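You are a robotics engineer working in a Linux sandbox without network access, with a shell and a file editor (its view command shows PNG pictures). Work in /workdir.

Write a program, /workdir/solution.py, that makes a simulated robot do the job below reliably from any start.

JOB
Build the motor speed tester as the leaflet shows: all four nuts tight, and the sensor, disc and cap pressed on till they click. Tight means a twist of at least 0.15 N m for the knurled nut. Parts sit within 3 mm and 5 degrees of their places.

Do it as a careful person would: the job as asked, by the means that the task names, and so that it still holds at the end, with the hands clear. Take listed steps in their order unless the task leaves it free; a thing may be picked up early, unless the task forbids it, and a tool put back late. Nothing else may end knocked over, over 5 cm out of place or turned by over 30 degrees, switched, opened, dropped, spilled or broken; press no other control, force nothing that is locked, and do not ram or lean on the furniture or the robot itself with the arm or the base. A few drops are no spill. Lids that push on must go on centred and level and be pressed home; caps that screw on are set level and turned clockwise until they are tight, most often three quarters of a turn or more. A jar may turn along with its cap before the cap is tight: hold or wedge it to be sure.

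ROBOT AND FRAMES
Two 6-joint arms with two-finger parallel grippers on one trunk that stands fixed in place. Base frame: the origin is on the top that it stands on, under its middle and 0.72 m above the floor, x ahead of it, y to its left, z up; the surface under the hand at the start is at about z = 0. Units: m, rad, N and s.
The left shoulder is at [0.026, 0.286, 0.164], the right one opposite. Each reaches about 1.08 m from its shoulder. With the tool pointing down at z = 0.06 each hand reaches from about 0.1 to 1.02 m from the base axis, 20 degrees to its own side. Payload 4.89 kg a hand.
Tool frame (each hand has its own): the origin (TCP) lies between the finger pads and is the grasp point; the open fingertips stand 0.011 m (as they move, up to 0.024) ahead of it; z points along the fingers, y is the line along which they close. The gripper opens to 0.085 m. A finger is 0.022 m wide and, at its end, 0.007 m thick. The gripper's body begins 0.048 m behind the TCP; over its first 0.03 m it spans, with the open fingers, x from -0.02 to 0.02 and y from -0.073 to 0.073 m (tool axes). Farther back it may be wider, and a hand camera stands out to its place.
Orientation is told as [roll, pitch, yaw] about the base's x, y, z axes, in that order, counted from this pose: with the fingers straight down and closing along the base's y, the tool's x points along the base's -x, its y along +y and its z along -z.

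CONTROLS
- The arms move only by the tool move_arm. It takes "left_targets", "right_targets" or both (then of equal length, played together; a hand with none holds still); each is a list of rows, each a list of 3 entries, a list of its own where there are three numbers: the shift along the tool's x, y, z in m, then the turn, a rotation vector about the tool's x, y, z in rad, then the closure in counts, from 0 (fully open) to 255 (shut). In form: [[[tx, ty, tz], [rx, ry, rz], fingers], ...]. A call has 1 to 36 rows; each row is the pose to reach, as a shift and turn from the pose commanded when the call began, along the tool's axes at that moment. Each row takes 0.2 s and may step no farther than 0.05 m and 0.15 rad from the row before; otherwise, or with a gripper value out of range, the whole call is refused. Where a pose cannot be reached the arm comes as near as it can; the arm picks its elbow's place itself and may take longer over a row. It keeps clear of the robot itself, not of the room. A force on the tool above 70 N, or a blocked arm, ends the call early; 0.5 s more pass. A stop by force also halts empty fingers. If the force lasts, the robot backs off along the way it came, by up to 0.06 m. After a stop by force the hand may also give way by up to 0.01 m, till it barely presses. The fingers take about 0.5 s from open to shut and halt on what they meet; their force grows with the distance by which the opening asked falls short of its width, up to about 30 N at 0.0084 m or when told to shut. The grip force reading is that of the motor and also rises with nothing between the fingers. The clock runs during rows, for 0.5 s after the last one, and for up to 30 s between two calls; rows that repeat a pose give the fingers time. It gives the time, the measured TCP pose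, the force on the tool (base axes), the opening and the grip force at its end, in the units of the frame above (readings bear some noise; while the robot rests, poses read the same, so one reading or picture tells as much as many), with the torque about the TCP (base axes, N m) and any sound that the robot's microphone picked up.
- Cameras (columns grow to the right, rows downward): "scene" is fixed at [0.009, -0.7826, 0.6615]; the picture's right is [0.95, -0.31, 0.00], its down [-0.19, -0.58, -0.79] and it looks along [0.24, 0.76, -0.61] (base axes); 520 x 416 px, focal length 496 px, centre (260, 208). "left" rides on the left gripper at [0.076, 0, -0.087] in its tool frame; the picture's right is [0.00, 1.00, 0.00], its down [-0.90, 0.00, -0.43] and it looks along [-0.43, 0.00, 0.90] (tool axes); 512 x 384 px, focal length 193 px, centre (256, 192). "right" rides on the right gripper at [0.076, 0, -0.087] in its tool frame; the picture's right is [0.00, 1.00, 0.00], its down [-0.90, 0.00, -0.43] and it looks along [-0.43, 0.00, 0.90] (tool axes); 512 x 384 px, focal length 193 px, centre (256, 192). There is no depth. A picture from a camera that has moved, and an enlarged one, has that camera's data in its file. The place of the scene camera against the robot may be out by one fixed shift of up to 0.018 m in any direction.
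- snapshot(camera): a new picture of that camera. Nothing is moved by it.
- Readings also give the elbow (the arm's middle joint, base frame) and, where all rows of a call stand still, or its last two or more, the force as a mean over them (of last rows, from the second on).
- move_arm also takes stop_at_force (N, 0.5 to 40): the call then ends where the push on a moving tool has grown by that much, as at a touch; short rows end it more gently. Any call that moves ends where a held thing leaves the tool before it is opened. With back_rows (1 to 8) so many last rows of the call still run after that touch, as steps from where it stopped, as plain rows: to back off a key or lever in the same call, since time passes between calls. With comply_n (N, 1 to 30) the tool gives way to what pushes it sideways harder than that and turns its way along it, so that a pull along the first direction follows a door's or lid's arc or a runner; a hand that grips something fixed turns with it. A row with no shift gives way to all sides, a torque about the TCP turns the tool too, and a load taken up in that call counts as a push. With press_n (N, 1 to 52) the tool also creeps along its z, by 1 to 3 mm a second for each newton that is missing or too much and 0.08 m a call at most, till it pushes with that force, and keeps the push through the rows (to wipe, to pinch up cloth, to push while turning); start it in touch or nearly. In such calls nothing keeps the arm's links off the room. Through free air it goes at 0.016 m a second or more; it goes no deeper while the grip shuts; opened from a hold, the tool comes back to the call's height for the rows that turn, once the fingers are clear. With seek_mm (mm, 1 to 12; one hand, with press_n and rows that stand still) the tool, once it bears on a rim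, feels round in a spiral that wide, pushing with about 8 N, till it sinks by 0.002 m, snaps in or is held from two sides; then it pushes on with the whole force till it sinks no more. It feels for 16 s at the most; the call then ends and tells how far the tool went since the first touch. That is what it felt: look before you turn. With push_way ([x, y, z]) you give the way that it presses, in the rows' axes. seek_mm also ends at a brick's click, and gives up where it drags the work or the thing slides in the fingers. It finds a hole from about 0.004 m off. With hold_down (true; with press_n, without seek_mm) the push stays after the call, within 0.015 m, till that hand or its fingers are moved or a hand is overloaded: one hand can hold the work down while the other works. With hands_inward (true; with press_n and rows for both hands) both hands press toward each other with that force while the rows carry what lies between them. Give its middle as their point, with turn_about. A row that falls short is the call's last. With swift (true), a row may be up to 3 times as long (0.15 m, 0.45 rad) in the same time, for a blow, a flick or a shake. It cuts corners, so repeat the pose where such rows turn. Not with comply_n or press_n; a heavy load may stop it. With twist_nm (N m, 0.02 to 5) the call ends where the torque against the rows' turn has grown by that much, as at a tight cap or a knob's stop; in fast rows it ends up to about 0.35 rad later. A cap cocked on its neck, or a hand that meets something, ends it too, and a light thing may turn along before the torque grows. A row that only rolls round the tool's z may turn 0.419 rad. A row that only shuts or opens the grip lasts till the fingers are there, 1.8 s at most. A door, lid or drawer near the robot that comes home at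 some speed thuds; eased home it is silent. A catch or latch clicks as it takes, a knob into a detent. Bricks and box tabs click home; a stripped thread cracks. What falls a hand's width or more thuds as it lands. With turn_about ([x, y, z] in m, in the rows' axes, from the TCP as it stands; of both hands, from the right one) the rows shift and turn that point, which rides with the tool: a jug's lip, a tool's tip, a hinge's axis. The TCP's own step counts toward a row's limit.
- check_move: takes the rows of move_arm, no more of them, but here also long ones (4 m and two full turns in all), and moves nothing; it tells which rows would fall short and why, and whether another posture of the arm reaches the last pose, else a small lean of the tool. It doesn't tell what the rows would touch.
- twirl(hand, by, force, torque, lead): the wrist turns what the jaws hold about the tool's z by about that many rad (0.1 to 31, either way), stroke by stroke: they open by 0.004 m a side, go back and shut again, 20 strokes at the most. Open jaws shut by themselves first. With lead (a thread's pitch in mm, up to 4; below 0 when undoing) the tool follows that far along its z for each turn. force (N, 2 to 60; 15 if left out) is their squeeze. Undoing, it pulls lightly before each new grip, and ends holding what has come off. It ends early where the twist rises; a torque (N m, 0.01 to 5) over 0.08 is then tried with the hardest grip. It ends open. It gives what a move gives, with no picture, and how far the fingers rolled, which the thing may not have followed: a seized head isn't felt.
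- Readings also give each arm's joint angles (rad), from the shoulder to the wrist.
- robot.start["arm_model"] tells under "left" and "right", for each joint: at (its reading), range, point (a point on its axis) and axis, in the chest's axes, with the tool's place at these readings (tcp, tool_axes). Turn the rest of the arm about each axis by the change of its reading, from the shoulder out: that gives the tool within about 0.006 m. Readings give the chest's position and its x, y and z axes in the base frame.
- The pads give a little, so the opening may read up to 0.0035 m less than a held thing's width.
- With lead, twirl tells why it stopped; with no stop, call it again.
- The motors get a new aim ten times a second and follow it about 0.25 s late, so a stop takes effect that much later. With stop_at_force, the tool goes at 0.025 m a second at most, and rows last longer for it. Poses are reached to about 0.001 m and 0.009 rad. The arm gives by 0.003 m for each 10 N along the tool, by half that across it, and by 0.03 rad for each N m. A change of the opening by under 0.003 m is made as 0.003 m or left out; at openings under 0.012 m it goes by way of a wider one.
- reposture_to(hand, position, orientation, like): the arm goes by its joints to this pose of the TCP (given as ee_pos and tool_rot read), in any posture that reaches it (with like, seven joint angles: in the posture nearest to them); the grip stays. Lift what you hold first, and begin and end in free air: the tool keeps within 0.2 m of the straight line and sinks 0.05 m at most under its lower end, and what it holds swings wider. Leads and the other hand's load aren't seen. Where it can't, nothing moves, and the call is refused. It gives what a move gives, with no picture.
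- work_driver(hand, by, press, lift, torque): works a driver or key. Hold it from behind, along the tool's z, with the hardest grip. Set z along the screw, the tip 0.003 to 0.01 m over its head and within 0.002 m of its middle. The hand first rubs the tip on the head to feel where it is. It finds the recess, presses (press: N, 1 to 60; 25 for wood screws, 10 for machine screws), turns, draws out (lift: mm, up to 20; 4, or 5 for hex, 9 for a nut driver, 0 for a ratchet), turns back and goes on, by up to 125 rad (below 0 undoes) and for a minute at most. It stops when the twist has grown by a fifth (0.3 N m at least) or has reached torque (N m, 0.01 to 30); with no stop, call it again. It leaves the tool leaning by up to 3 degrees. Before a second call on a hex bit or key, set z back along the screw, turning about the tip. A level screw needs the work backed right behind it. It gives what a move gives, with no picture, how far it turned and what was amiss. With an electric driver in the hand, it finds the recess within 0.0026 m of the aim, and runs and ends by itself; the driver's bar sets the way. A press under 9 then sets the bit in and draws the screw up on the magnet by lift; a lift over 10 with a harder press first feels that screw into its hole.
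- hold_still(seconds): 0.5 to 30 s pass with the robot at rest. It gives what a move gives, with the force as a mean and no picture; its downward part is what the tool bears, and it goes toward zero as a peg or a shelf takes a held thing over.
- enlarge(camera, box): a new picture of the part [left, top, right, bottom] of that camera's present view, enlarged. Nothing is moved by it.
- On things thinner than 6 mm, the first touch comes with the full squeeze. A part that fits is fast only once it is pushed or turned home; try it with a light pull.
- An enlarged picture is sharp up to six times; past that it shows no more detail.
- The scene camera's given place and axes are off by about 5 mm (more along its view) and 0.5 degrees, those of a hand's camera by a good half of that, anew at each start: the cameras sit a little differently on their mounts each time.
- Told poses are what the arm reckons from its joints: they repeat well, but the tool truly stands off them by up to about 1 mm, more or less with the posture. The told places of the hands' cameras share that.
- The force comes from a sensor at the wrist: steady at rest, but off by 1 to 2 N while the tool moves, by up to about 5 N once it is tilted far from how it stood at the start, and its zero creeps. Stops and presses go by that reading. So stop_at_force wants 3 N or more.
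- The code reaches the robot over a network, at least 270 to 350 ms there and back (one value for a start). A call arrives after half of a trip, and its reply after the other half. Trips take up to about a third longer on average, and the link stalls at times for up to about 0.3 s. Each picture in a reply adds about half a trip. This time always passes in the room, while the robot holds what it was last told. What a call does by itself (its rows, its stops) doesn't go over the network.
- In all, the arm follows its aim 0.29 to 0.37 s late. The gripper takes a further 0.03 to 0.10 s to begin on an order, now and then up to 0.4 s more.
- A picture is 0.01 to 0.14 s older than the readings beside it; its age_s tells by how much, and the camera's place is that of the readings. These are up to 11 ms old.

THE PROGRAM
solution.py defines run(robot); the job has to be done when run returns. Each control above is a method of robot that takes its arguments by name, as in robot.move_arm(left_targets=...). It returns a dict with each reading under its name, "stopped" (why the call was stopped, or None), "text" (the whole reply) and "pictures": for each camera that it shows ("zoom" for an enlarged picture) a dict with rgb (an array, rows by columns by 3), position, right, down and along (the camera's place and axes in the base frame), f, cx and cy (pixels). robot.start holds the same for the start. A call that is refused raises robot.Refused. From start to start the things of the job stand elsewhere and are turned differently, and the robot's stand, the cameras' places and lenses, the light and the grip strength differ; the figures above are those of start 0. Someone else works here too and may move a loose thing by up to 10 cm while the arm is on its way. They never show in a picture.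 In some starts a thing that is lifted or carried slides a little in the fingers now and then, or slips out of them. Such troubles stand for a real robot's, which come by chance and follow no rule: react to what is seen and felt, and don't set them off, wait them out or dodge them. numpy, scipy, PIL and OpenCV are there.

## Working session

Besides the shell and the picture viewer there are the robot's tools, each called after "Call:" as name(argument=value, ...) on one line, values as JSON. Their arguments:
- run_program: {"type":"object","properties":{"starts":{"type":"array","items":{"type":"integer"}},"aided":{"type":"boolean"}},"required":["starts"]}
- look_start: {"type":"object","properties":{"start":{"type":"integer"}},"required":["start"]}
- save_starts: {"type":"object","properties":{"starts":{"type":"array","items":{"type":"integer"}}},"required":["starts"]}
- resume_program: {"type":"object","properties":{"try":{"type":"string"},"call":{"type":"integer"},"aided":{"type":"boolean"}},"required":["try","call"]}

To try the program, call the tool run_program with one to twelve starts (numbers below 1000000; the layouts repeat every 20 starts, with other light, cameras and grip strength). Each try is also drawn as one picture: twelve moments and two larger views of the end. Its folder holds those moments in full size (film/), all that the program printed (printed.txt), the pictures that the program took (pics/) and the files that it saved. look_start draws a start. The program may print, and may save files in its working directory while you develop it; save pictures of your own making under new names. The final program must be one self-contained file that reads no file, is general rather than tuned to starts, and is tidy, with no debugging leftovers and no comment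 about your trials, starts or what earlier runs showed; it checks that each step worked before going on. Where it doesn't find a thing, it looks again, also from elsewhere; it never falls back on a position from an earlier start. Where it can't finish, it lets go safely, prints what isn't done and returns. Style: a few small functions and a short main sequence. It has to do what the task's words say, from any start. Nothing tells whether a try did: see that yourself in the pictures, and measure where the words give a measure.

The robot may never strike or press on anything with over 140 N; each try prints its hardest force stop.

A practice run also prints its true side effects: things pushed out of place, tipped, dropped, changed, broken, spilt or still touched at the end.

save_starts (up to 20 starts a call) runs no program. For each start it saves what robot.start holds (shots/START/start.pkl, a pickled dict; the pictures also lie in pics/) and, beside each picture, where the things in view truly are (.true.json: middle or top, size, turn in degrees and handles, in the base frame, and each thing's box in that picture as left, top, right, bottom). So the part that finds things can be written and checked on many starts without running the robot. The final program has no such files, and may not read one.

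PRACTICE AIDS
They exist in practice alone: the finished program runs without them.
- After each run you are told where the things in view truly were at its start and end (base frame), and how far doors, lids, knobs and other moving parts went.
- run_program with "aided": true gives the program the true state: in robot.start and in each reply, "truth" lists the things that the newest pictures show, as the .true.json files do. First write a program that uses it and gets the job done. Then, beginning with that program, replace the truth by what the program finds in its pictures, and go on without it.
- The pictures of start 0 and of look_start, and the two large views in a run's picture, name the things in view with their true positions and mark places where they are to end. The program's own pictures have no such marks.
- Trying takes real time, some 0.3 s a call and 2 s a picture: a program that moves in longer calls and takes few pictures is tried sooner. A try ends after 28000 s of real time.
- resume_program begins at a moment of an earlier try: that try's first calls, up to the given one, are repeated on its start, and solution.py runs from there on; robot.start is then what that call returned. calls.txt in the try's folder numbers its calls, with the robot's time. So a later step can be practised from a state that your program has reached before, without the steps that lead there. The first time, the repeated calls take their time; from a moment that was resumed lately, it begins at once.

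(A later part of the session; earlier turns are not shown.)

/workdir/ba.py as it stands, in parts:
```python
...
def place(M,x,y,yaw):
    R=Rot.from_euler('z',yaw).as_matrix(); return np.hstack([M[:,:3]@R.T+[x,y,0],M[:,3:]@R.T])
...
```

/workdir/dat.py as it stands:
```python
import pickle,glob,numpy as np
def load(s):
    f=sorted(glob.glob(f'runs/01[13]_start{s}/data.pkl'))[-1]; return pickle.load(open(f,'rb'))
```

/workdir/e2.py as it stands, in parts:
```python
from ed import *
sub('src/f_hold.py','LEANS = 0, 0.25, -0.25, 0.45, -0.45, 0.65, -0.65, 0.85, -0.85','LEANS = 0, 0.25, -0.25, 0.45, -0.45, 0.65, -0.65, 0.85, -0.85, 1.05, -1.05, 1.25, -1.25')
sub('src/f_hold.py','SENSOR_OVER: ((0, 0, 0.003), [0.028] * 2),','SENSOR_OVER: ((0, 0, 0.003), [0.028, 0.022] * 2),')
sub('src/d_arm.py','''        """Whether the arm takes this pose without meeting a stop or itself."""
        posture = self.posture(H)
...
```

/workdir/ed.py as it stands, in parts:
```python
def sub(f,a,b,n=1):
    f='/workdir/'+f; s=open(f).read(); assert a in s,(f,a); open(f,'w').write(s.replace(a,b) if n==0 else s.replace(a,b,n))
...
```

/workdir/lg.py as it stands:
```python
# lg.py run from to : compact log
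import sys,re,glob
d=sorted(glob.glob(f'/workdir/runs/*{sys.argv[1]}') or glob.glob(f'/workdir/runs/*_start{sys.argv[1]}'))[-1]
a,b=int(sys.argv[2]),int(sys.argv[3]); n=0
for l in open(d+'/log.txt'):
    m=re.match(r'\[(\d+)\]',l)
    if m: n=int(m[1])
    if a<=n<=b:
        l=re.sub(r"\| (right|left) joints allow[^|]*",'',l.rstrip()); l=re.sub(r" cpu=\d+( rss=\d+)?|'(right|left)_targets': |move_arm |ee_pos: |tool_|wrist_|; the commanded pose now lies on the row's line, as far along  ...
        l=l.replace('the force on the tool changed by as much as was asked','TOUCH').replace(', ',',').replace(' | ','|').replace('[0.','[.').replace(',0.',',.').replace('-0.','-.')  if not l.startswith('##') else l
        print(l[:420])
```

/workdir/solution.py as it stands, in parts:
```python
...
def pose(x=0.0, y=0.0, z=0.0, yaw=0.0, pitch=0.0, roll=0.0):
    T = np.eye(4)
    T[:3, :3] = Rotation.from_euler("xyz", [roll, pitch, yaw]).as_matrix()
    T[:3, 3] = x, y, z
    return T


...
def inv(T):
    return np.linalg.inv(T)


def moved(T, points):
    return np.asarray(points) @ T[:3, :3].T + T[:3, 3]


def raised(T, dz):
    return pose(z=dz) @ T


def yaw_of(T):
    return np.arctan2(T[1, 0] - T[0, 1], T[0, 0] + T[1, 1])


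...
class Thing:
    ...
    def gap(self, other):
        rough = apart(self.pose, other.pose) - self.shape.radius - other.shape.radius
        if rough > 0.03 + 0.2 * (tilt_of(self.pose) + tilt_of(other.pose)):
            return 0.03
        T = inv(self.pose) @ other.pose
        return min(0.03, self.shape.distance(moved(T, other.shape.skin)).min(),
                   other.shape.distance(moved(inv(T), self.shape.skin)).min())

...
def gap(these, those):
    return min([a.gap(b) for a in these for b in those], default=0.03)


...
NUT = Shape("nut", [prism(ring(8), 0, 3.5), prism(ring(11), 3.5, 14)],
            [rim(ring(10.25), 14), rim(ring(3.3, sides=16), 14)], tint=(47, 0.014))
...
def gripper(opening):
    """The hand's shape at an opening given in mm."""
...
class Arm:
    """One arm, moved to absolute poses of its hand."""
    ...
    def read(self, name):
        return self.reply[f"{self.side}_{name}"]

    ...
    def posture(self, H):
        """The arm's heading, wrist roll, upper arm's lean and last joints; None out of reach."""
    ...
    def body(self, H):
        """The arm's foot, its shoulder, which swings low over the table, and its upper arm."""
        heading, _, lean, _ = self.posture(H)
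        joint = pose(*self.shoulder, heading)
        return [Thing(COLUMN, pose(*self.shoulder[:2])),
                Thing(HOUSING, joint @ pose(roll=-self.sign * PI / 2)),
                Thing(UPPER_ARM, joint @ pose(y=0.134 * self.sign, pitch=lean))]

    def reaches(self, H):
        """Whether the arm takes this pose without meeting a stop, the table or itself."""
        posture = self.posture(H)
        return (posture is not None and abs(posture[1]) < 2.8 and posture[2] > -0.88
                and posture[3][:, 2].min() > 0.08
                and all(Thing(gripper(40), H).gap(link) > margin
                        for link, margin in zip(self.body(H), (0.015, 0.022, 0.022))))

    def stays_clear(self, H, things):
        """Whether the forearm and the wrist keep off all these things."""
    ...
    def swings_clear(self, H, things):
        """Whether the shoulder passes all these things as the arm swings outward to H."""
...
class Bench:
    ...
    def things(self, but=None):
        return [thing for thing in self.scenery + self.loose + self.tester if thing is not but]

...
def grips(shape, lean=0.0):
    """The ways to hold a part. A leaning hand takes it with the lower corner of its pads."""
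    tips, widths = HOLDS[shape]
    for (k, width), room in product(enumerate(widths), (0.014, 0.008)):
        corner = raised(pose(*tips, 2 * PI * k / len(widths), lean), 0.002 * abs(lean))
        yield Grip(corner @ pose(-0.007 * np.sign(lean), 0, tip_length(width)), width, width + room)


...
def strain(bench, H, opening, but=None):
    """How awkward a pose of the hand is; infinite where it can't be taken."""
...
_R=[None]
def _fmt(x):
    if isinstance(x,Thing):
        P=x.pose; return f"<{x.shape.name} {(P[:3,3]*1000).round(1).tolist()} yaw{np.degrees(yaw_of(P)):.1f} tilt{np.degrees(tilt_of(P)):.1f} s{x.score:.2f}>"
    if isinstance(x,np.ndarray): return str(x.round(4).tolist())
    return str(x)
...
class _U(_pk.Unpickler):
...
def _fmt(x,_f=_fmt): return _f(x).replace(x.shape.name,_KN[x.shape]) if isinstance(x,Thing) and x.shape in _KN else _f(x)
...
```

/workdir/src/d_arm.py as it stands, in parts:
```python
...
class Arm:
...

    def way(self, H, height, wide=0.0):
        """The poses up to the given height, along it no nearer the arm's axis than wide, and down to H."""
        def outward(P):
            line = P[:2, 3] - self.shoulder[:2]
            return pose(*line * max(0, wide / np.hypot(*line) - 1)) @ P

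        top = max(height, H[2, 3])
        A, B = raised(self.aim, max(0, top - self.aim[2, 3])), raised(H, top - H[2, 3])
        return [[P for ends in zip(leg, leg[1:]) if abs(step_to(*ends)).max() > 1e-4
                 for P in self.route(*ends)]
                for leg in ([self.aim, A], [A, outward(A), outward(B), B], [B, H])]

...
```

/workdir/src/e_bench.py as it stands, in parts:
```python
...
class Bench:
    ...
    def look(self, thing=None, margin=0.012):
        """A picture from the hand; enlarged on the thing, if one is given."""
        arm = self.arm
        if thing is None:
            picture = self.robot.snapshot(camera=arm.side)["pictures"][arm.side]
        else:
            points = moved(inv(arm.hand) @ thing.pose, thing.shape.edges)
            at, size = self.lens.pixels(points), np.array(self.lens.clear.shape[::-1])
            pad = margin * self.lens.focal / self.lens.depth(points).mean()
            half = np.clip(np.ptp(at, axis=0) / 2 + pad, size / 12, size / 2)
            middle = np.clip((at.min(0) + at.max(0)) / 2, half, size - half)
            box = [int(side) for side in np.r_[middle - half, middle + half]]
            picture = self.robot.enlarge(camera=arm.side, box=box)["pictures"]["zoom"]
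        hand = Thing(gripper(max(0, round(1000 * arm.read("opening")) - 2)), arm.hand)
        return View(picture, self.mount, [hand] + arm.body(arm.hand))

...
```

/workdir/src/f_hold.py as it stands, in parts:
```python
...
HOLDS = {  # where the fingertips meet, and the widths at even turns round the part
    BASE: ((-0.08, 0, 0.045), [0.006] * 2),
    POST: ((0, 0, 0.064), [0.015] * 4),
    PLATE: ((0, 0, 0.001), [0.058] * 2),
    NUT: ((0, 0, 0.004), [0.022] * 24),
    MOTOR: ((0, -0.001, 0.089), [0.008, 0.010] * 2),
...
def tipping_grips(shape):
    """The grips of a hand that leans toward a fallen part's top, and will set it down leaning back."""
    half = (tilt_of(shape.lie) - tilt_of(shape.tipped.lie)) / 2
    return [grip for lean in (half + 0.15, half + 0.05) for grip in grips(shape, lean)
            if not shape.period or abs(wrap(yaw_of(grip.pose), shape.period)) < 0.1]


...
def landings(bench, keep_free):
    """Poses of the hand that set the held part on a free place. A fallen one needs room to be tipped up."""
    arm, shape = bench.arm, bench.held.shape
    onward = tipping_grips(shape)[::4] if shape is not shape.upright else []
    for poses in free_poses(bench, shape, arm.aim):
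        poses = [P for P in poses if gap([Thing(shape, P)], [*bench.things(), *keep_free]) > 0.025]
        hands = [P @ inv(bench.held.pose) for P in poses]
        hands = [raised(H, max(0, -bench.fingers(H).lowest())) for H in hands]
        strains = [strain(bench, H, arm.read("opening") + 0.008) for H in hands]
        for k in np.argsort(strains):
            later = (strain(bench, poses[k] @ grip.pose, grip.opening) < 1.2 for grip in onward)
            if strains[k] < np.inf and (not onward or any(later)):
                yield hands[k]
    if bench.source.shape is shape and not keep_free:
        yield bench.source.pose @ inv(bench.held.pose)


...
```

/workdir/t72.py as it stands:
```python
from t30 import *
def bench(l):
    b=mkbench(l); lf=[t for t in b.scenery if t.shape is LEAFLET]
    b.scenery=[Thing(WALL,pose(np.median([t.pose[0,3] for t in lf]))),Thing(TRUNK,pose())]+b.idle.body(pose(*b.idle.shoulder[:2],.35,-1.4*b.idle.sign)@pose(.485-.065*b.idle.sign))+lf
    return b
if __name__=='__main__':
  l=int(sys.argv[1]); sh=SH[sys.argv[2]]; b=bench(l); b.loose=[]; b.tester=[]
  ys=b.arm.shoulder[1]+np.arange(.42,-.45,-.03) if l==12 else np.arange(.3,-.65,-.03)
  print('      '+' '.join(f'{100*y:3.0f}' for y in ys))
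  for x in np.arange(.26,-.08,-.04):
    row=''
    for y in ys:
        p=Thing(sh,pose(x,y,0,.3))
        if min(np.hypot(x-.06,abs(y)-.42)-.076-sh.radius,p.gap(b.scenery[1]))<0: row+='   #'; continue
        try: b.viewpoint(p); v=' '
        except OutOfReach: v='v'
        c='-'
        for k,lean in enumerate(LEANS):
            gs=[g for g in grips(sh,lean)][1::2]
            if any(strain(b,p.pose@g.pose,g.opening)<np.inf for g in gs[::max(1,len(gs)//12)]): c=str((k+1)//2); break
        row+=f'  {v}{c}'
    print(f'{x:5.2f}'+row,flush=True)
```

View /workdir/runs/033_start247/film.png

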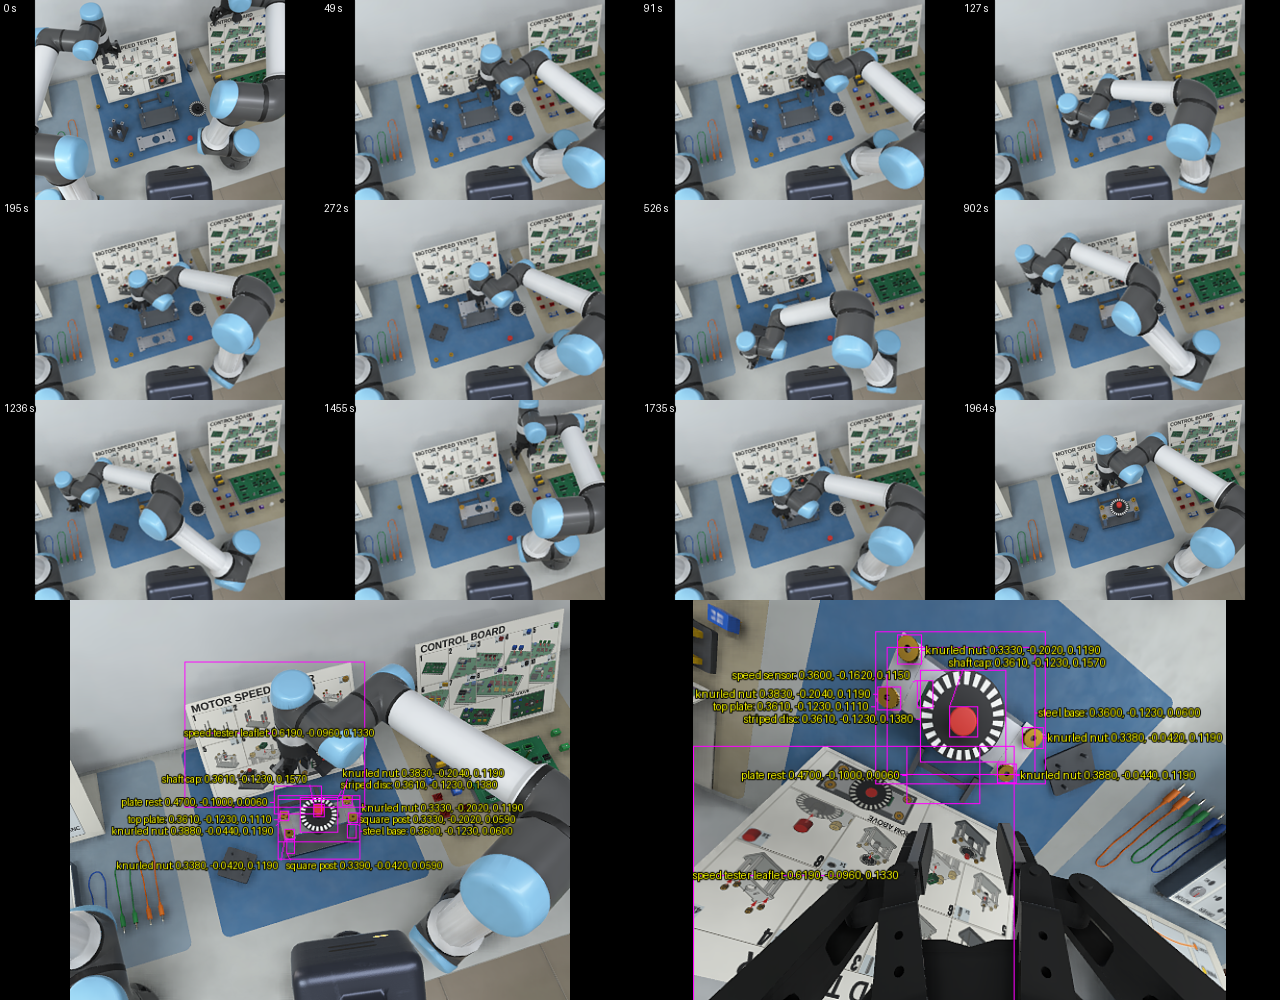

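```bash
cd /workdir; python3 lg.py 033_start247 436 452 | cut -c1-420
```

```text
[436] enlarge {camera: right,box: [183,89,268,157]} <inspect/spot/look>
## M inspect [436] <nut [594.2, 183.0, 0.0] yaw0.0 tilt0.0 s0.06> d [-3.8, 2.0, 0.0] [0.0, 0.0, 0.0]
[437] {10 rows last [.0263,-.0833,.0] [-.0,.0,1.047] 165} <picture/go/travel>
    time: 1411.5|[.6108,.2297,.173]|rot: [.0,.0,1.307]|force: [.4,.7,.2]|torque: [-.09,.06,.0]|opening: 0.03|grip_force: 0.1 
[438] enlarge {camera: right,box: [162,8,349,209]} <recognise/picture/look>
## RECOG 438 nut [598.0, 181.0] None []
[439] {2 rows last [-.0013,-.0001,.0] [.0,.0,.0] 165} <inspect/go/travel>
    time: 1413.7|[.611,.2306,.1732]|rot: [.0,.0,1.309]|force: [.2,.4,.1]|torque: [-.02,.02,-.01]|opening: 0.03|grip_force: 0.0 
[440] enlarge {camera: right,box: [216,89,301,157]} <inspect/spot/look>
## M inspect [440] <nut [591.9, 184.1, 0.0] yaw0.0 tilt0.0 s0.06> d [-6.1, 3.1, 0.0] [0.0, 0.0, 0.0]
[441] {10 rows last [.0603,.0645,.0] [-.0,.0,-1.047] 165} <inspect/go/travel>
    time: 1417.4|[.5333,.1889,.1732]|rot: [-.004,.0,2.356]|force: [.6,.5,-.4]|torque: [-.03,.09,.01]|opening: 0.03|grip_force: 0.1 
[442] enlarge {camera: right,box: [183,89,268,157]} <inspect/spot/look>
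## M inspect [442] <nut [594.0, 183.3, 0.0] yaw0.0 tilt0.0 s0.06> d [-4.0, 2.3, 0.0] [0.0, 0.0, 0.0]
[443] {10 rows last [.0263,-.0834,.0001] [-.0,.0,1.047] 165} <picture/go/travel>
    time: 1421.0|[.6113,.2296,.1729]|rot: [.0,.002,1.307]|force: [.0,-.4,-.3]|torque: [.08,.0,.0]|opening: 0.03|grip_force: 0.2 
[444] enlarge {camera: right,box: [162,8,349,209]} <recognise/picture/look>
## RECOG 444 nut [598.0, 181.0] None []
## FAILED no nut is to be seen within reach
[445] {2 rows last [-.0,-.0,-.0] [.0,.0,.0] 141} <back_off/let_go/set_fingers>
    time: 1423.3|[.6113,.2297,.173]|rot: [.0,.002,1.309]|force: [.0,-.2,-.4]|mean force: [-.16,-.32,-.15]|torque: [.04,.0,.0]|opening: 0.0379|grip_force: 0.1 
[446] {3 rows last [-.0,.0,-.06] [-.0,.0,.0] 141,stop_at_force: 20} <back_off/let_go/straight>
    time: 1426.9|[.6114,.2293,.2328]|rot: [.0,.002,1.309]|force: [.3,.8,-.3]|torque: [-.09,.04,-.01]|opening: 0.0379|grip_force: 0.1 
[447] {14 rows last [.1366,.3098,-.0477] [-.118,.153,1.305] 141} <look_round/go/travel>
    time: 1429.8|[.6105,.2294,.2692]|rot: [-.003,-.004,1.309]|force: [.8,.2,-.2]|torque: [-.01,.12,.0]|opening: 0.0379|grip_force: 0.1|right hand out of reach,approached as far as the arm can: row 2 (row 2: joint 3 at its end (1 is at the shoulder); short by 0.011 m and 0.0 rad) 
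## FAILED the arm did not get there
[448] {2 rows last [-.0,.0,-.0] [-.0,.0,-.0] 117} <back_off/let_go/set_fingers>
    time: 1431.4|[.6105,.2285,.2702]|rot: [-.003,-.004,1.309]|force: [.5,.4,.0]|mean force: [.44,.45,-.09]|torque: [-.02,.07,-.01]|opening: 0.046|grip_force: 0.0 
[449] {3 rows last [-.0,.0,-.0603] [-.0,.0,-.0] 117,stop_at_force: 20} <back_off/let_go/straight>
    time: 1432.8|[.609,.2267,.2789]|rot: [-.004,-.01,1.309]|force: [1.2,.5,-.9]|torque: [-.05,.17,-.01]|opening: 0.046|grip_force: 0.1|right hand out of reach,approached as far as the arm can: row 1 (row 1: joint 3 at its end (1 is at the shoulder); short by 0.021 m and 0.0 rad) 
[450] {13 rows last [.1074,.3006,-.0042] [-.115,.165,1.306] 117} <look_round/go/travel>
    time: 1438.1|[.2909,.2006,.281]|rot: [.002,.182,.0]|force: [1.3,-.6,-.3]|torque: [.14,.2,-.03]|opening: 0.046|grip_force: 0.2 
[451] snapshot {camera: right} <take_stock/look_round/look>
[452] {6 rows last [-.1967,.0001,-.0357] [.001,-.001,.001] 117} <look_round/go/travel>
    time: 1441.9|[.4913,.2007,.2806]|rot: [-.002,.178,.002]|force: [1.1,-.6,.2]|torque: [.11,.15,-.02]|opening: 0.046|grip_force: 0.1 
```

```bash
cd /workdir; for r in runs/033_*; do echo $r $(grep -c PUT $r/log.txt) $(grep "CONFIRM disc\|M measure_held.*disc" $r/log.txt | sed 's/## //' | cut -c1-110| tr '\n' '|'); done; cat t30.py; sed -n 1,40p t79.py
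```

```text
runs/033_start240 2 M measure_held [325] <disc [249.9, 125.0, 190.9] yaw105.4 tilt0.4 s1.00> d [1.5, 0.4, -0.4] [0.0, 0.2, -0.0]|M measure_held [329] <disc [166.0, 123.0, 129.9] yaw105.3 tilt0.1 s1.00> d [0.1, 0.3, 0.2] [-0.0, -0.1, 0.1]|CONFIRM disc [0.1, -0.0, -0.0] -0.1|
runs/033_start243 3 M measure_held [418] <disc [196.3, -4.0, 186.2] yaw-76.6 tilt0.7 s1.00> d [1.0, 0.3, -5.0] [0.0, 0.9, 0.4]|M measure_held [422] <disc [216.4, -85.1, 129.8] yaw-76.6 tilt0.1 s1.00> d [-0.1, -0.2, 0.4] [-0.0, -0.2, 0.0]|CONFIRM disc [-0.4, -0.1, -0.6] 0.3|
runs/033_start244 2 M measure_held [375] <disc [204.3, -77.1, 187.8] yaw170.1 tilt0.3 s1.00> d [1.4, -0.1, -2.3] [-0.0, 0.3, -3.2]|M measure_held [379] <disc [172.0, -156.3, 129.5] yaw173.5 tilt0.2 s1.00> d [-0.5, -0.2, -0.1] [0.0, 0.2, -0.0|CONFIRM disc [-0.0, -0.0, -0.6] -0.0|
runs/033_start247 10 M measure_held [570] <disc [363.1, -37.7, 188.9] yaw87.8 tilt0.3 s1.00> d [1.7, -0.4, -0.9] [-0.0, 0.1, -0.1]|M measure_held [574] <disc [361.2, -122.5, 129.5] yaw87.9 tilt0.3 s1.00> d [-0.2, -0.4, -0.1] [0.0, -0.1, 0.0]|CONFIRM disc [-0.0, -0.2, -0.4] -0.0|
runs/033_start248 2 M measure_held [365] <disc [293.9, -107.5, 189.8] yaw92.1 tilt0.1 s1.00> d [-0.4, -0.4, -0.6] [0.0, 0.0, 0.1]|M measure_held [369] <disc [376.3, -126.0, 129.6] yaw92.1 tilt0.1 s1.00> d [0.0, -0.3, 0.1] [0.0, -0.1, 0.1]|CONFIRM disc [-0.1, -0.2, -0.8] -0.0|
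runs/033_start249 2 M measure_held [399] <disc [266.1, -130.0, 190.8] yaw-74.6 tilt0.3 s1.00> d [0.5, -0.2, -0.2] [0.0, 0.2, -0.1]|M measure_held [403] <disc [350.6, -129.7, 129.7] yaw-74.2 tilt0.2 s1.00> d [-0.2, -0.2, -0.1] [-0.0, 0.1, 0.0|CONFIRM disc [0.0, 0.0, -0.5] 0.1|
runs/033_start251 0 M measure_held [298] <disc [171.5, -34.3, 191.0] yaw-3.0 tilt0.2 s1.00> d [0.6, 0.2, -0.2] [0.0, 0.3, -0.1]|M measure_held [302] <disc [189.4, -117.1, 129.9] yaw-3.0 tilt0.2 s1.00> d [-0.2, 0.3, -0.3] [0.0, 0.0, 0.0]|CONFIRM disc [0.1, 0.3, -0.1] -0.1|
runs/033_start253 3 M measure_held [393] <disc [265.3, -174.0, 189.8] yaw-108.3 tilt0.1 s1.00> d [-1.8, -0.8, -0.5] [0.0, 0.2, 0.0|M measure_held [397] <disc [328.2, -116.6, 129.3] yaw-108.3 tilt0.2 s1.00> d [-0.1, 0.5, -0.4] [0.0, -0.1, 0.0|CONFIRM disc [0.1, -0.1, -0.9] -0.1|
runs/033_start257 1 M measure_held [309] <disc [243.3, -106.4, 189.5] yaw174.2 tilt0.2 s1.00> d [1.2, -0.8, -1.0] [0.0, 0.3, 0.1]|M measure_held [313] <disc [311.2, -156.7, 129.4] yaw174.2 tilt0.2 s1.00> d [-0.7, -0.4, 0.0] [0.0, 0.0, -0.0]|CONFIRM disc [0.1, 0.1, -0.8] 0.2|
runs/033_start258 1 M measure_held [304] <disc [265.2, -84.8, 189.6] yaw-95.1 tilt0.2 s1.00> d [-0.5, -0.3, -0.9] [0.0, 0.1, 0.2]|M measure_held [308] <disc [349.9, -91.3, 129.4] yaw-95.0 tilt0.0 s1.00> d [0.0, -0.3, 0.2] [0.0, -0.1, 0.1]|CONFIRM disc [-0.2, 0.1, -0.6] 0.2|
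# offline: plan drags from the truth
from lib import *
from tab2 import truth
class R(FakeRobot):
    def note(s,*a): pass
def mkbench(l):
    b=Bench(R(l)); T=truth(l)
    for t in T:
        P=pose(*t['centre'][:2],t['foot_top_z'][0],np.radians(t['yaw']))
        if t['name']=='steel base': b.tester=[Thing(BASE,P)]
        elif t['name'] in NAMES: b.loose.append(Thing(NAMES[t['name']],P))
        elif 'leaflet' in t['name']:
            P=pose(t['centre'][0]-.0965,t['centre'][1]); b.scenery+=[Thing(LEAFLET,P),Thing(WALL,P)]
    ps=[t.pose for t in b.loose if t.shape is POST]
    b.loose.insert(0,Thing(BOARD,pose(*np.mean([p[:2,3] for p in ps],0),0,yaw_of(ps[0]))))
    b.view=b.lens; return b
if __name__=='__main__':
  for l in 1,6,10,5:
    b=mkbench(l); base=b.deck(); t0=time.time()
    if l==10: b.loose=[t for t in b.loose if t.shape is not MOTOR]
    base.pose = max((base.pose, base.pose @ pose(yaw=PI)),key=lambda P: apart(P @ pose(0.08), pose(*b.arm.shoulder)))
    holds=ranked_grips(b,base); drag,w=plan_drag(b,base,holds[0]); g=drag_path(base.pose,*drag,1)[0]
    print(l,len(holds),round(stud_reach(b,base.pose),3),np.round(drag,3),[(p.shape.name,p.pose[:2,3]) for p in w],g[:2,3],np.degrees(yaw_of(g)).round(),round(time.time()-t0))
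from t72 import *
def built(l):
    b=bench(l); base=b.deck()
    b.scenery+= [Thing(LEAFLET,pose(.53,b.middle))] if len([t for t in b.scenery if t.shape is LEAFLET and abs(t.pose[1,3]-b.middle)<.2])==0 else []
    b.loose=[t for t in b.loose if t.shape in (BOARD,MOTOR,SENSOR,DISC,CAP)]
    b.tester+=[Thing(POST,base.pose@s.seat) for s in POST_STEPS]+[Thing(PLATE,base.pose@pose(z=.104))]
    return b
def bench(l,_b=bench):
    b=mkbench(l); lf=[t for t in b.scenery if t.shape is LEAFLET]
    b.scenery=[Thing(WALL,pose(np.median([t.pose[0,3] for t in lf] or [.53]))),Thing(TRUNK,pose())]+b.idle.body(pose(*b.idle.shoulder[:2],.35,-1.4*b.idle.sign)@pose(.485-.065*b.idle.sign))+lf
    return b
if __name__=='__main__':
  for l in map(int,sys.argv[1:]):
    b=built(l); row=''
    for y in -.031,-.015,0,.015,.031:
      for x in -.055,-.04,-.02,0,.02,.04,.055:
        p=Thing(NUT,b.tester[0].pose@pose(x,y,.014)); c='-'
        for k,lean in enumerate((.45,.65,.85,1.05,1.25)):
            def ok(g):
                H=p.pose@g.pose
                return gap([Thing(gripper(30),H)],b.tester)>.001 and b.arm.posture(H) and b.arm.posture(H)[3][:,2].min()>.07 and strain(b,H,g.opening)<np.inf
            if any(ok(g) for s in (1,-1) for g in list(grips(NUT,s*lean))[1::2]): c=str(k); break
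        row+=c
      row+=' '
    print(l,row,flush=True)
```

```bash
cd /workdir; cat lib.py; cat > t83.py <<'E'
import sys,zlib,io,importlib.util,os,re,glob
sys.path.insert(0,'/workdir'); os.chdir('/tmp')
import solution as S, numpy as np
def load(run,n):
    return S._U(io.BytesIO(zlib.decompress(open(f'/workdir/runs/{run}/state_{n}.z','rb').read()))).load()
if __name__=='__main__':
    b=load('033_start247',238); a=b.arm; print(a.shoulder,b.middle)
    for H in S.pose(.6105,.2294,.2692,1.309),S.pose(.609,.2267,.2789,1.309,-.01),S.pose(.6114,.2293,.2328,1.309),S.pose(.6113,.2297,.173,1.309),S.pose(.54,.265,.029),S.pose(.54,.265,.149):
        p=a.posture(H); 
        wrist=S.moved(H,[0,0,.242])-a.shoulder; r=np.sqrt(np.hypot(*wrist[:2])**2-.134**2)-.1
        print(np.hypot(r,wrist[2]).round(4),p and p[:3],a.reaches(H))
E
python3 t83.py; grep -h "joint 3 at its end" runs/0[23]*/log.txt | cut -c1-90 | head
```

```text
import glob
for _f in sorted(glob.glob('/workdir/src/[a-y]_*.py')): exec(compile(open(_f).read(),_f,'exec'))
from dat import load
import pickle,time,sys
np.set_printoptions(precision=4,suppress=True,linewidth=170)
def hand_of(pic):
    C=np.eye(4); C[:3]=np.transpose([pic[k] for k in("right","down","along","position")])
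    M=np.eye(4); a=np.arctan2(.43,.9); M[:3]=np.array([[0,1,0],[np.cos(a),0,np.sin(a)],[np.sin(a),0,-np.cos(a)],[-.076,0,.087]]).T
    return C@inv(M)
def mkview(pic,mount=None,w=85): return View(pic,np.zeros(6) if mount is None else mount,[Thing(gripper(w),hand_of(pic))])
NAMES={'steel base':BASE,'top plate':PLATE,'square post':POST,'test motor':MOTOR,'speed sensor':SENSOR,'striped disc':DISC,'shaft cap':CAP,'knurled nut':NUT}
def show(view,things,scale=1):
    im=np.uint8(view.colour[...,::-1]).copy(); im[view.clear<.5]=im[view.clear<.5]//2+np.uint8([60,0,0])
    im=cv2.resize(im,None,fx=scale,fy=scale)
    for t in things:
        vis=view.visible(t)
        for (u,v),s in zip(view.pixels(moved(t.pose,t.shape.edges)),vis):
            if s: cv2.circle(im,(int(u*scale*8-4),int(v*scale*8-4)),8,(0,0,255),-1,cv2.LINE_AA,3)
    return im
def tile(ims,n,name='pics/g.png'):
    H=max(i.shape[0] for i in ims);W=max(i.shape[1] for i in ims); ims=[np.pad(i,((0,H-i.shape[0]),(0,W-i.shape[1]),(0,0))) for i in ims]
    while len(ims)%n: ims.append(ims[0]*0)
    cv2.imwrite(name,np.vstack([np.hstack(ims[i:i+n]) for i in range(0,len(ims),n)]))
class FakeRobot:
    def __init__(s,n): s.start=pickle.load(open(f'/workdir/shots/{n%20}/start.pkl','rb'))
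def armview(pic,mount,arm,w=85):
    H=hand_of(pic); v=View(pic,mount); v.mask([Thing(gripper(w),H)]+(arm.body(H) if arm.posture(H) else [])); return v
SH={(k if isinstance(s,Fallen) else s.name):s for k,s in list(globals().items()) if isinstance(s,Shape)}
def unpickle(f):
    out=[]
    try:
        with open(f,'rb') as h:
            while True: out.append(pickle.load(h))
    except (EOFError,FileNotFoundError): return out
def rundir(r): return sorted(glob.glob(f'/workdir/runs/*{r}') or glob.glob(f'/workdir/runs/*_start{r}'))[-1]
def runpics(r):
    P={}
    for q in unpickle(rundir(r)+'/pics.pkl'): P[q['n']]=q
    return P
def runfits(r): return unpickle(rundir(r)+'/fits.pkl')
def decode(q): return dict(q,rgb=cv2.imdecode(q['rgb'],1)[...,::-1].copy())
def handof(q):
    h=q['hand']; side=min(('left','right'),key=lambda s:np.linalg.norm(np.subtract(h[s+'_ee_pos'],q['position'])))
    return pose(*h[side+'_ee_pos'],*h[side+'_tool_rot'][::-1]),h[side+'_opening']
def runview(q,mount):
    H,w=handof(q); return View(decode(q),mount,[Thing(gripper(max(0,round(w*1000)-2)),H)])
[ 0.0599 -0.42    0.1641] -0.08499999999999897
0.8181 None False
0.8175 None False
0.8038 None False
0.7828 (np.float64(0.7091522931933143), np.float64(0.5998477068066856), np.float64(0.966172791023439)) True
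0.7335 (np.float64(0.7985970146676341), np.float64(-0.7985970146676341), np.float64(0.9879738694450206)) True
0.7603 (np.float64(0.7985970146676341), np.float64(-0.7985970146676341), np.float64(0.908704386149974)) True
    time: 1429.8 | ee_pos: [0.6105, 0.2294, 0.2692] | tool_rot: [-0.003, -0.004, 1.309] | 
    time: 1432.8 | ee_pos: [0.609, 0.2267, 0.2789] | tool_rot: [-0.004, -0.01, 1.309] | fo
```

```bash
cd /workdir; cat > t84.py <<'E'
from t83 import *
from solution import *
b=load('033_start247',463); a=b.arm
a.reply={'right_opening':.03}
for t in b.things(): print(S._fmt(t))
print(b.hazards)
p=[t for t in b.loose if t.shape is NUT][0]
for g in list(grips(NUT))[::4]:
    H=p.pose@g.pose
    hands=[Thing(gripper(36),H@pose(z=k)) for k in (0,.04,.08)]
    print(round(yaw_of(H),2),[(a.reaches(P), a.posture(P) and a.stays_clear(P,b.things()), a.posture(P) and a.swings_clear(P,b.loose+b.tester)) for P in (H@pose(z=k) for k in (0,.06,.12))],round(gap(hands,b.things(p)),3),strain(b,H,g.opening,p))
E
python3 t84.py; python3 lg.py 033_start247 262 283 | cut -c1-200
```

```text
<wall [531.6, 0.0, 0.0] yaw0.0 tilt0.0 s0.00>
<trunk [0.0, 0.0, 0.0] yaw0.0 tilt0.0 s0.00>
<arm's foot [59.9, 420.0, 0.0] yaw0.0 tilt0.0 s0.00>
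<arm's shoulder [59.9, 420.0, 164.1] yaw94.2 tilt90.0 s0.00>
<upper arm [193.5, 429.9, 164.1] yaw94.2 tilt5.7 s0.00>
<leaflet [524.3, -93.3, 0.0] yaw0.8 tilt0.0 s0.64>
<leaflet [532.1, -687.7, 0.0] yaw0.1 tilt0.0 s0.72>
<leaflet [531.6, 627.1, 0.0] yaw-0.0 tilt0.0 s0.70>
<peg board [342.0, 99.0, 0.0] yaw57.3 tilt0.0 s0.85>
<nut [540.0, 265.0, 0.0] yaw0.0 tilt0.0 s0.83>
<motor [594.0, -379.0, 0.0] yaw98.2 tilt0.0 s0.47>
<sensor [476.0, -205.0, 0.0] yaw55.4 tilt0.0 s0.63>
<disc [348.0, -335.0, 0.0] yaw0.0 tilt0.0 s0.63>
<cap [204.0, -237.0, 0.0] yaw0.0 tilt0.0 s0.84>
<base [361.5, -122.9, -0.0] yaw87.5 tilt0.0 s0.00>
<post [382.8, -203.7, 14.0] yaw-2.6 tilt0.0 s0.00>
<post [333.5, -201.4, 14.0] yaw-2.8 tilt0.0 s0.00>
<post [389.9, -44.3, 14.0] yaw87.3 tilt0.0 s0.00>
<post [340.6, -41.5, 14.0] yaw-2.4 tilt0.0 s0.00>
<top plate [361.8, -123.1, 104.0] yaw87.5 tilt0.0 s0.00>
<nut [382.5, -203.4, 112.0] yaw-47.5 tilt0.0 s0.00>
<nut [332.8, -201.3, 112.0] yaw-47.5 tilt0.0 s0.00>
<nut [389.4, -43.9, 112.0] yaw27.5 tilt0.0 s0.00>
[]
0.0 [(True, False, True), (True, True, True), (True, True, True)] 0.03 inf
0.52 [(True, False, True), (True, True, True), (True, True, True)] 0.03 inf
1.05 [(True, False, True), (True, True, True), (True, True, True)] 0.03 inf
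1.57 [(True, False, True), (True, True, True), (True, True, True)] 0.03 inf
2.09 [(True, False, True), (True, True, True), (True, True, True)] 0.03 inf
2.62 [(True, False, True), (True, True, True), (True, True, True)] 0.03 inf
3.14 [(True, False, True), (True, True, True), (True, True, True)] 0.03 inf
-2.62 [(np.False_, False, True), (np.False_, True, True), (np.False_, True, True)] 0.03 inf
-2.09 [(np.False_, False, True), (np.False_, True, True), (np.False_, True, True)] 0.03 inf
-1.57 [(True, False, True), (True, True, True), (True, True, True)] 0.03 inf
-1.05 [(True, False, True), (True, True, True), (True, True, True)] 0.03 inf
-0.52 [(True, False, True), (True, True, True), (True, True, True)] 0.03 inf
[262] enlarge {camera: right,box: [216,89,302,157]} <inspect/spot/look>
## M inspect [262] <nut [555.2, 219.7, 0.0] yaw0.2 tilt0.0 s0.58> d [-0.0, -0.7, 0.0] [0.0, 0.0, 0.0]
[263] {2 rows last [.0011,.0001,.0001] [.001,.001,.0] 165} <picture/go/travel>
    time: 1017.4|[.5915,.2562,.1733]|rot: [.0,-.003,.789]|force: [.2,.3,.2]|torque: [-.02,.03,.0]|opening: 0.03|grip_force: 0.1 
[264] enlarge {camera: right,box: [164,10,355,206]} <recognise/picture/look>
[265] {2 rows last [-.0005,.0397,.0001] [.0,-.0,.001] 165} <picture/go/travel>
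    time: 1020.2|[.5626,.2843,.1727]|rot: [-.002,-.003,.789]|force: [.5,.3,.0]|torque: [-.01,.08,.0]|opening: 0.03|grip_force: 0.1 
[266] enlarge {camera: right,box: [183,91,269,155]} <recognise/picture/look>
[267] {3 rows last [-.0001,-.0801,-.0] [-.001,.001,.001] 165} <picture/go/travel>
    time: 1022.4|[.6198,.2274,.1731]|rot: [.0,-.002,.78]|force: [.0,-.1,-.4]|torque: [.02,.02,.0]|opening: 0.03|grip_force: 0.0 
[268] enlarge {camera: right,box: [249,90,334,154]} <recognise/picture/look>
## RECOG 268 nut [555.0, 220.0] <nut [555.2, 219.7, 0.0] yaw0.0 tilt0.0 s0.93> [(NUT_OVER, 1.0), (NUT_OVER, 1.0), (UP, 0.94)]
[269] {13 rows last [.0439,.0678,.0274] [.163,.213,-1.303] 147} <grasp/go/travel>
    time: 1031.1|[.5406,.2452,.146]|rot: [.002,.252,2.094]|force: [.4,1.6,.1]|torque: [-.2,.08,-.01]|opening: 0.036|grip_force: 0.1 
[270] {3 rows last [.0001,-.0,.0751] [.0,-.0,-.0] 147} <pick/grasp/straight>
    time: 1032.7|[.5498,.2283,.0728]|rot: [.002,.252,2.094]|force: [.3,1.5,.1]|torque: [-.19,.05,.0]|opening: 0.036|grip_force: 0.1 
[271] enlarge {camera: right,box: [217,173,302,237]} <grasp/spot/look>
## M grasp [271] <nut [555.7, 220.1, 0.0] yaw0.0 tilt0.0 s1.00> d [0.5, 0.4, 0.0] [0.0, 0.0, 0.0]
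[272] {2 rows last [-.0001,-.0007,.01] [.0,-.0,-.0] 147} <pick/grasp/straight>
    time: 1034.8|[.5517,.2268,.0632]|rot: [.002,.252,2.094]|force: [.3,2.1,-.3]|torque: [-.27,.06,.0]|opening: 0.036|grip_force: 0.1 
[273] {2 rows last [-.0,-.0,.035] [.0,-.0,-.0] 147,stop_at_force: 6} <pick/grasp/straight>
    time: 1037.4|[.5565,.2189,.0296]|rot: [.002,.252,2.094]|force: [.1,1.8,-.4]|torque: [-.26,.03,-.01]|opening: 0.036|grip_force: 0.0 
[274] {2 rows last [-.0,.0,.0] [-.0,.0,-.0] 255} <pick/grasp/set_fingers>
    time: 1039.0|[.5564,.219,.0297]|rot: [.002,.252,2.094]|force: [-.5,1.9,-.2]|mean force: [-.56,1.84,-.12]|torque: [-.27,-.01,.0]|opening: 0.0211|grip_force: 28.3 
[275] {2 rows last [.0062,.0,-.0242] [.0,.0,-.0] 255,stop_at_force: 15} <move_aside/pick/straight>
    time: 1041.2|[.5563,.2187,.0544]|rot: [.002,.252,2.094]|force: [-.2,1.3,-.9]|torque: [-.19,-.01,-.02]|opening: 0.0211|grip_force: 28.6 
[276] {3 rows last [-.0,-.0,-.06] [.0,-.0,-.0] 255} <move_aside/pick/straight>
    time: 1042.8|[.5494,.2321,.1124]|rot: [.002,.252,2.094]|force: [.1,1.6,-1.4]|torque: [-.23,.01,-.01]|opening: 0.0211|grip_force: 28.8 
[277] {7 rows last [-.0076,-.0068,.0371] [.001,-.001,-.0] 255} <put_down/go/travel>
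    time: 1045.4|[.5558,.2343,.0745]|rot: [.002,.252,2.094]|force: [.3,1.4,-.7]|torque: [-.19,.06,.02]|opening: 0.0211|grip_force: 28.7 
[278] {3 rows last [-.0123,.0,.0484] [.0,-.0,-.0] 255,stop_at_force: 4} <put_down/put_down/straight>
    time: 1048.5|[.5561,.2341,.0295]|rot: [.002,.252,2.094]|force: [.1,1.8,.3]|torque: [-.28,.03,.0]|opening: 0.0211|grip_force: 29.1|stopped in row 3: TOUCH
[279] {2 rows last [.0,.0,.0] [-.0,.0,.0] 168} <put_down/let_go/set_fingers>
    time: 1050.1|[.5561,.2341,.0295]|rot: [.002,.252,2.094]|force: [-.1,1.7,.0]|mean force: [.16,1.8,-.09]|torque: [-.22,.01,.02]|opening: 0.0295|grip_force: 0.0 
[280] {3 rows last [-.0,-.0,-.0751] [-.0,.0,.0] 168,stop_at_force: 20} <put_down/let_go/straight>
    time: 1054.4|[.547,.2503,.1025]|rot: [.002,.252,2.094]|force: [-.3,.8,-.4]|torque: [-.11,-.02,.0]|opening: 0.0295|grip_force: 0.1 
## PUT <nut [555.4, 235.2, 0.0] yaw-0.1 tilt0.0 s0.00>
[281] {16 rows last [.0344,-.051,-.0642] [-.196,-.199,1.561] 168} <inspect/go/travel>
    time: 1058.8|[.5997,.2609,.1727]|rot: [.004,.0,.525]|force: [-.2,.2,-.2]|torque: [-.02,-.02,.01]|opening: 0.0295|grip_force: 0.1 
[282] enlarge {camera: right,box: [215,89,301,157]} <inspect/spot/look>
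## M inspect [282] <nut [554.6, 234.9, 0.0] yaw-0.1 tilt0.0 s0.50> d [-0.8, -0.2, 0.0] [0.0, 0.0, 0.0]
[283] {2 rows last [.0012,-.0,-.0001] [.001,.0,.001] 168} <picture/go/travel>
    time: 1060.7|[.5985,.26,.173]|rot: [.004,.0,.527]|force: [-.5,.0,.1]|torque: [.02,-.07,.0]|opening: 0.0295|grip_force: 0.0 
```

```bash
cd /workdir; python3 - <<'E'
from ed import sub
f='src/f_hold.py'
sub(f,'''    """Poses of the hand that set the held part on a free place. A fallen one needs room to be tipped up."""
''','''    """Poses of the hand that set the held part on a free place, where it can be taken or tipped up again."""
''')
sub(f,'''    onward = tipping_grips(shape)[::4] if shape is not shape.upright else []
''','''    onward = list(grips(shape) if shape is shape.upright else tipping_grips(shape))[::4]
''')
sub(f,'''            if strains[k] < np.inf and (not onward or any(later)):
''','''            if strains[k] < np.inf and any(later):
''')
f='src/d_arm.py'
sub(f,'''    def way(self, H, height, wide=0.0):
''','''    def drawn_in(self, H):
        """The pose, brought toward the arm's axis if it lies just out of reach."""
        nearer = (pose(*(self.shoulder - H[:3, 3])[:2] * share) @ H for share in np.arange(0, 0.12, 0.01))
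        return next((P for P in nearer if self.posture(P)), H)

    def way(self, H, height, wide=0.0):
''')
sub(f,'''        A, B = raised(self.aim, max(0, top - self.aim[2, 3])), raised(H, top - H[2, 3])
''','''        A, B = (self.drawn_in(raised(P, max(0, top - P[2, 3]))) for P in (self.aim, H))
''')
E
./build.sh; cat > t85.py <<'E'
from t83 import *
from solution import *
import time
class N:
    def note(s,*a): pass
S._R[0]=N()
b=load('033_start247',463); a=b.arm
a.reply={'right_opening':.022}
p=[t for t in b.loose if t.shape is NUT][0]; b.loose.remove(p); b.source=p
for xy in (.555,.22),(.6,.18),(.54,.265):
  g=[g for g in grips(NUT,.25)][16]
  b.held=Thing(NUT,inv(g.pose)); a.aim=pose(*xy)@g.pose@pose(z=.08)
  t=time.time(); H=next(landings(b,())); print((H@b.held.pose)[:2,3],time.time()-t)
a.aim=pose(.6114,.2293,.2328,1.309)
for leg in a.way(pose(.29,.2,.28,0,.18),.2): print([(P[:3,3].round(3).tolist(),bool(a.posture(P))) for P in leg][:4])
E
python3 t85.py; cat t77.py; python3 - <<'E'
import sys; sys.path.insert(0,'/workdir')
from solution import *
for s in HOLDS:
    if s is not s.upright: print(s.name, len(tipping_grips(s)), end='; ')
E
```

```text
[0.465 0.13 ] 0.5604667663574219
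[0.465 0.13 ] 0.45475292205810547
[0.465 0.13 ] 0.4419891834259033
[([0.603, 0.22, 0.256], False), ([0.595, 0.21, 0.28], True)]
[([0.567, 0.209, 0.28], True), ([0.539, 0.208, 0.28], True), ([0.512, 0.207, 0.28], True), ([0.483, 0.206, 0.28], True)]
[]
from t73 import *
for f in sorted(glob.glob('runs/028_start*')+glob.glob('runs/030_start*'),key=lambda f:int(f[14:])%20):
    b0,vs,l=first(f[5:]); lf=find_leaflets(vs,b0.middle)
    T=[t for t in truth(l) if 'leaflet' in t['name']]
    b=mkbench(l)
    wall=Thing(WALL,pose(np.median([x.pose[0,3] for x in lf] or [.45])))
    b.scenery=[wall,Thing(TRUNK,pose())]+b.idle.body(pose(*b.idle.shoulder[:2],.35,-1.4*b.idle.sign)@pose(.485-.065*b.idle.sign))+lf
    print(l,f[5:],[(*(t.pose[:2,3]*1000).round().astype(int).tolist(),round(np.degrees(yaw_of(t.pose))),round(float(t.score),2)) for t in lf],'|',[(round(1000*t['centre'][0]-96.5),round(1000*t['centre'][1])) for t in T],flush=True)
    bad=[]
    for p in b.loose:
        if p.shape is BOARD: continue
        try: b.viewpoint(p); v=''
        except OutOfReach: v='NOVIEW'
        c=None
        for k,lean in enumerate(LEANS):
            gs=list(grips(p.shape,lean))
            if any(strain(b,p.pose@g.pose,g.opening,p)<np.inf for g in gs): c=lean; break
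        if v or c!=0: bad.append((p.shape.name,p.pose[:2,3].round(3).tolist(),v,c))
    print('    ',bad,flush=True)
post 8; motor 4; nut 4; nut 4; nut 96; cap 4; cap 96; sensor 4; sensor 4; sensor 4; sensor 4; sensor 8; 
```

```bash
cd /workdir; python3 - <<'E'
from ed import sub
sub('src/e_bench.py','[hand] + arm.body(arm.hand))','[hand] + arm.body(arm.drawn_in(arm.hand)))')
E
./build.sh final; awk 'length>110{print FNR": "$0}' solution.py; python3 unused.py; grep -c "note(" solution.py; cp solution.py final_034.py
sed -n '/^def lower/,/^def look_at_seat/p' solution.py
```

```text
def run
0
def lower(bench, step):
    """Lower the part on to its seat, feeling for the hole wherever it catches."""
    arm = bench.arm
    for leeway in 0, 0.0015, 0.0015, 0.0015:
        arm.straight(raised(arm.aim, -height(bench, step) - 0.004), stop_at_force=8)
        before = height(bench, step)
        if before < step.proud + leeway:
            return
        arm.press(15, seek_mm=4 if before > step.depth - 0.004 else 2)
        if before - height(bench, step) < 0.001:
            measure_held(bench)
            square_up(bench, step)
    raise Failed(f"the {step.shape.name} does not go in")


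def tighten(bench, step):
    """Run the nut down its stud until it is both down and tight."""
    arm = bench.arm
    for _ in range(6):
        arm.hear(bench.robot.twirl(hand=arm.side, by=31, torque=0.25, lead=1.0))
        reason = arm.reply["stopped"] or ""
        if "twist" in reason and height(bench, step) < 0.0025:
            return
        if "nothing" in reason:
            raise Failed("the nut fell off its stud")
        z = arm.aim[2, 3] + max(0, 0.001 - height(bench, step))
        arm.straight(pose(*seats(bench, step)[0][:2, 3], z, yaw_of(arm.aim)))
    raise Failed("the nut does not come tight")


def click_home(bench, step):
    """Press the held part on until it clicks. The disc has play on its shaft until then."""
    arm = bench.arm
    if step.shape is DISC:
        measure_held(bench)
        square_up(bench, step)
    for force in 35, 50:
        arm.press(force)
        if re.search("snap|click", " ".join(arm.sounds)):
            return
    raise Failed(f"the {step.shape.name} did not click")


def look_at_seat(bench, step):
```

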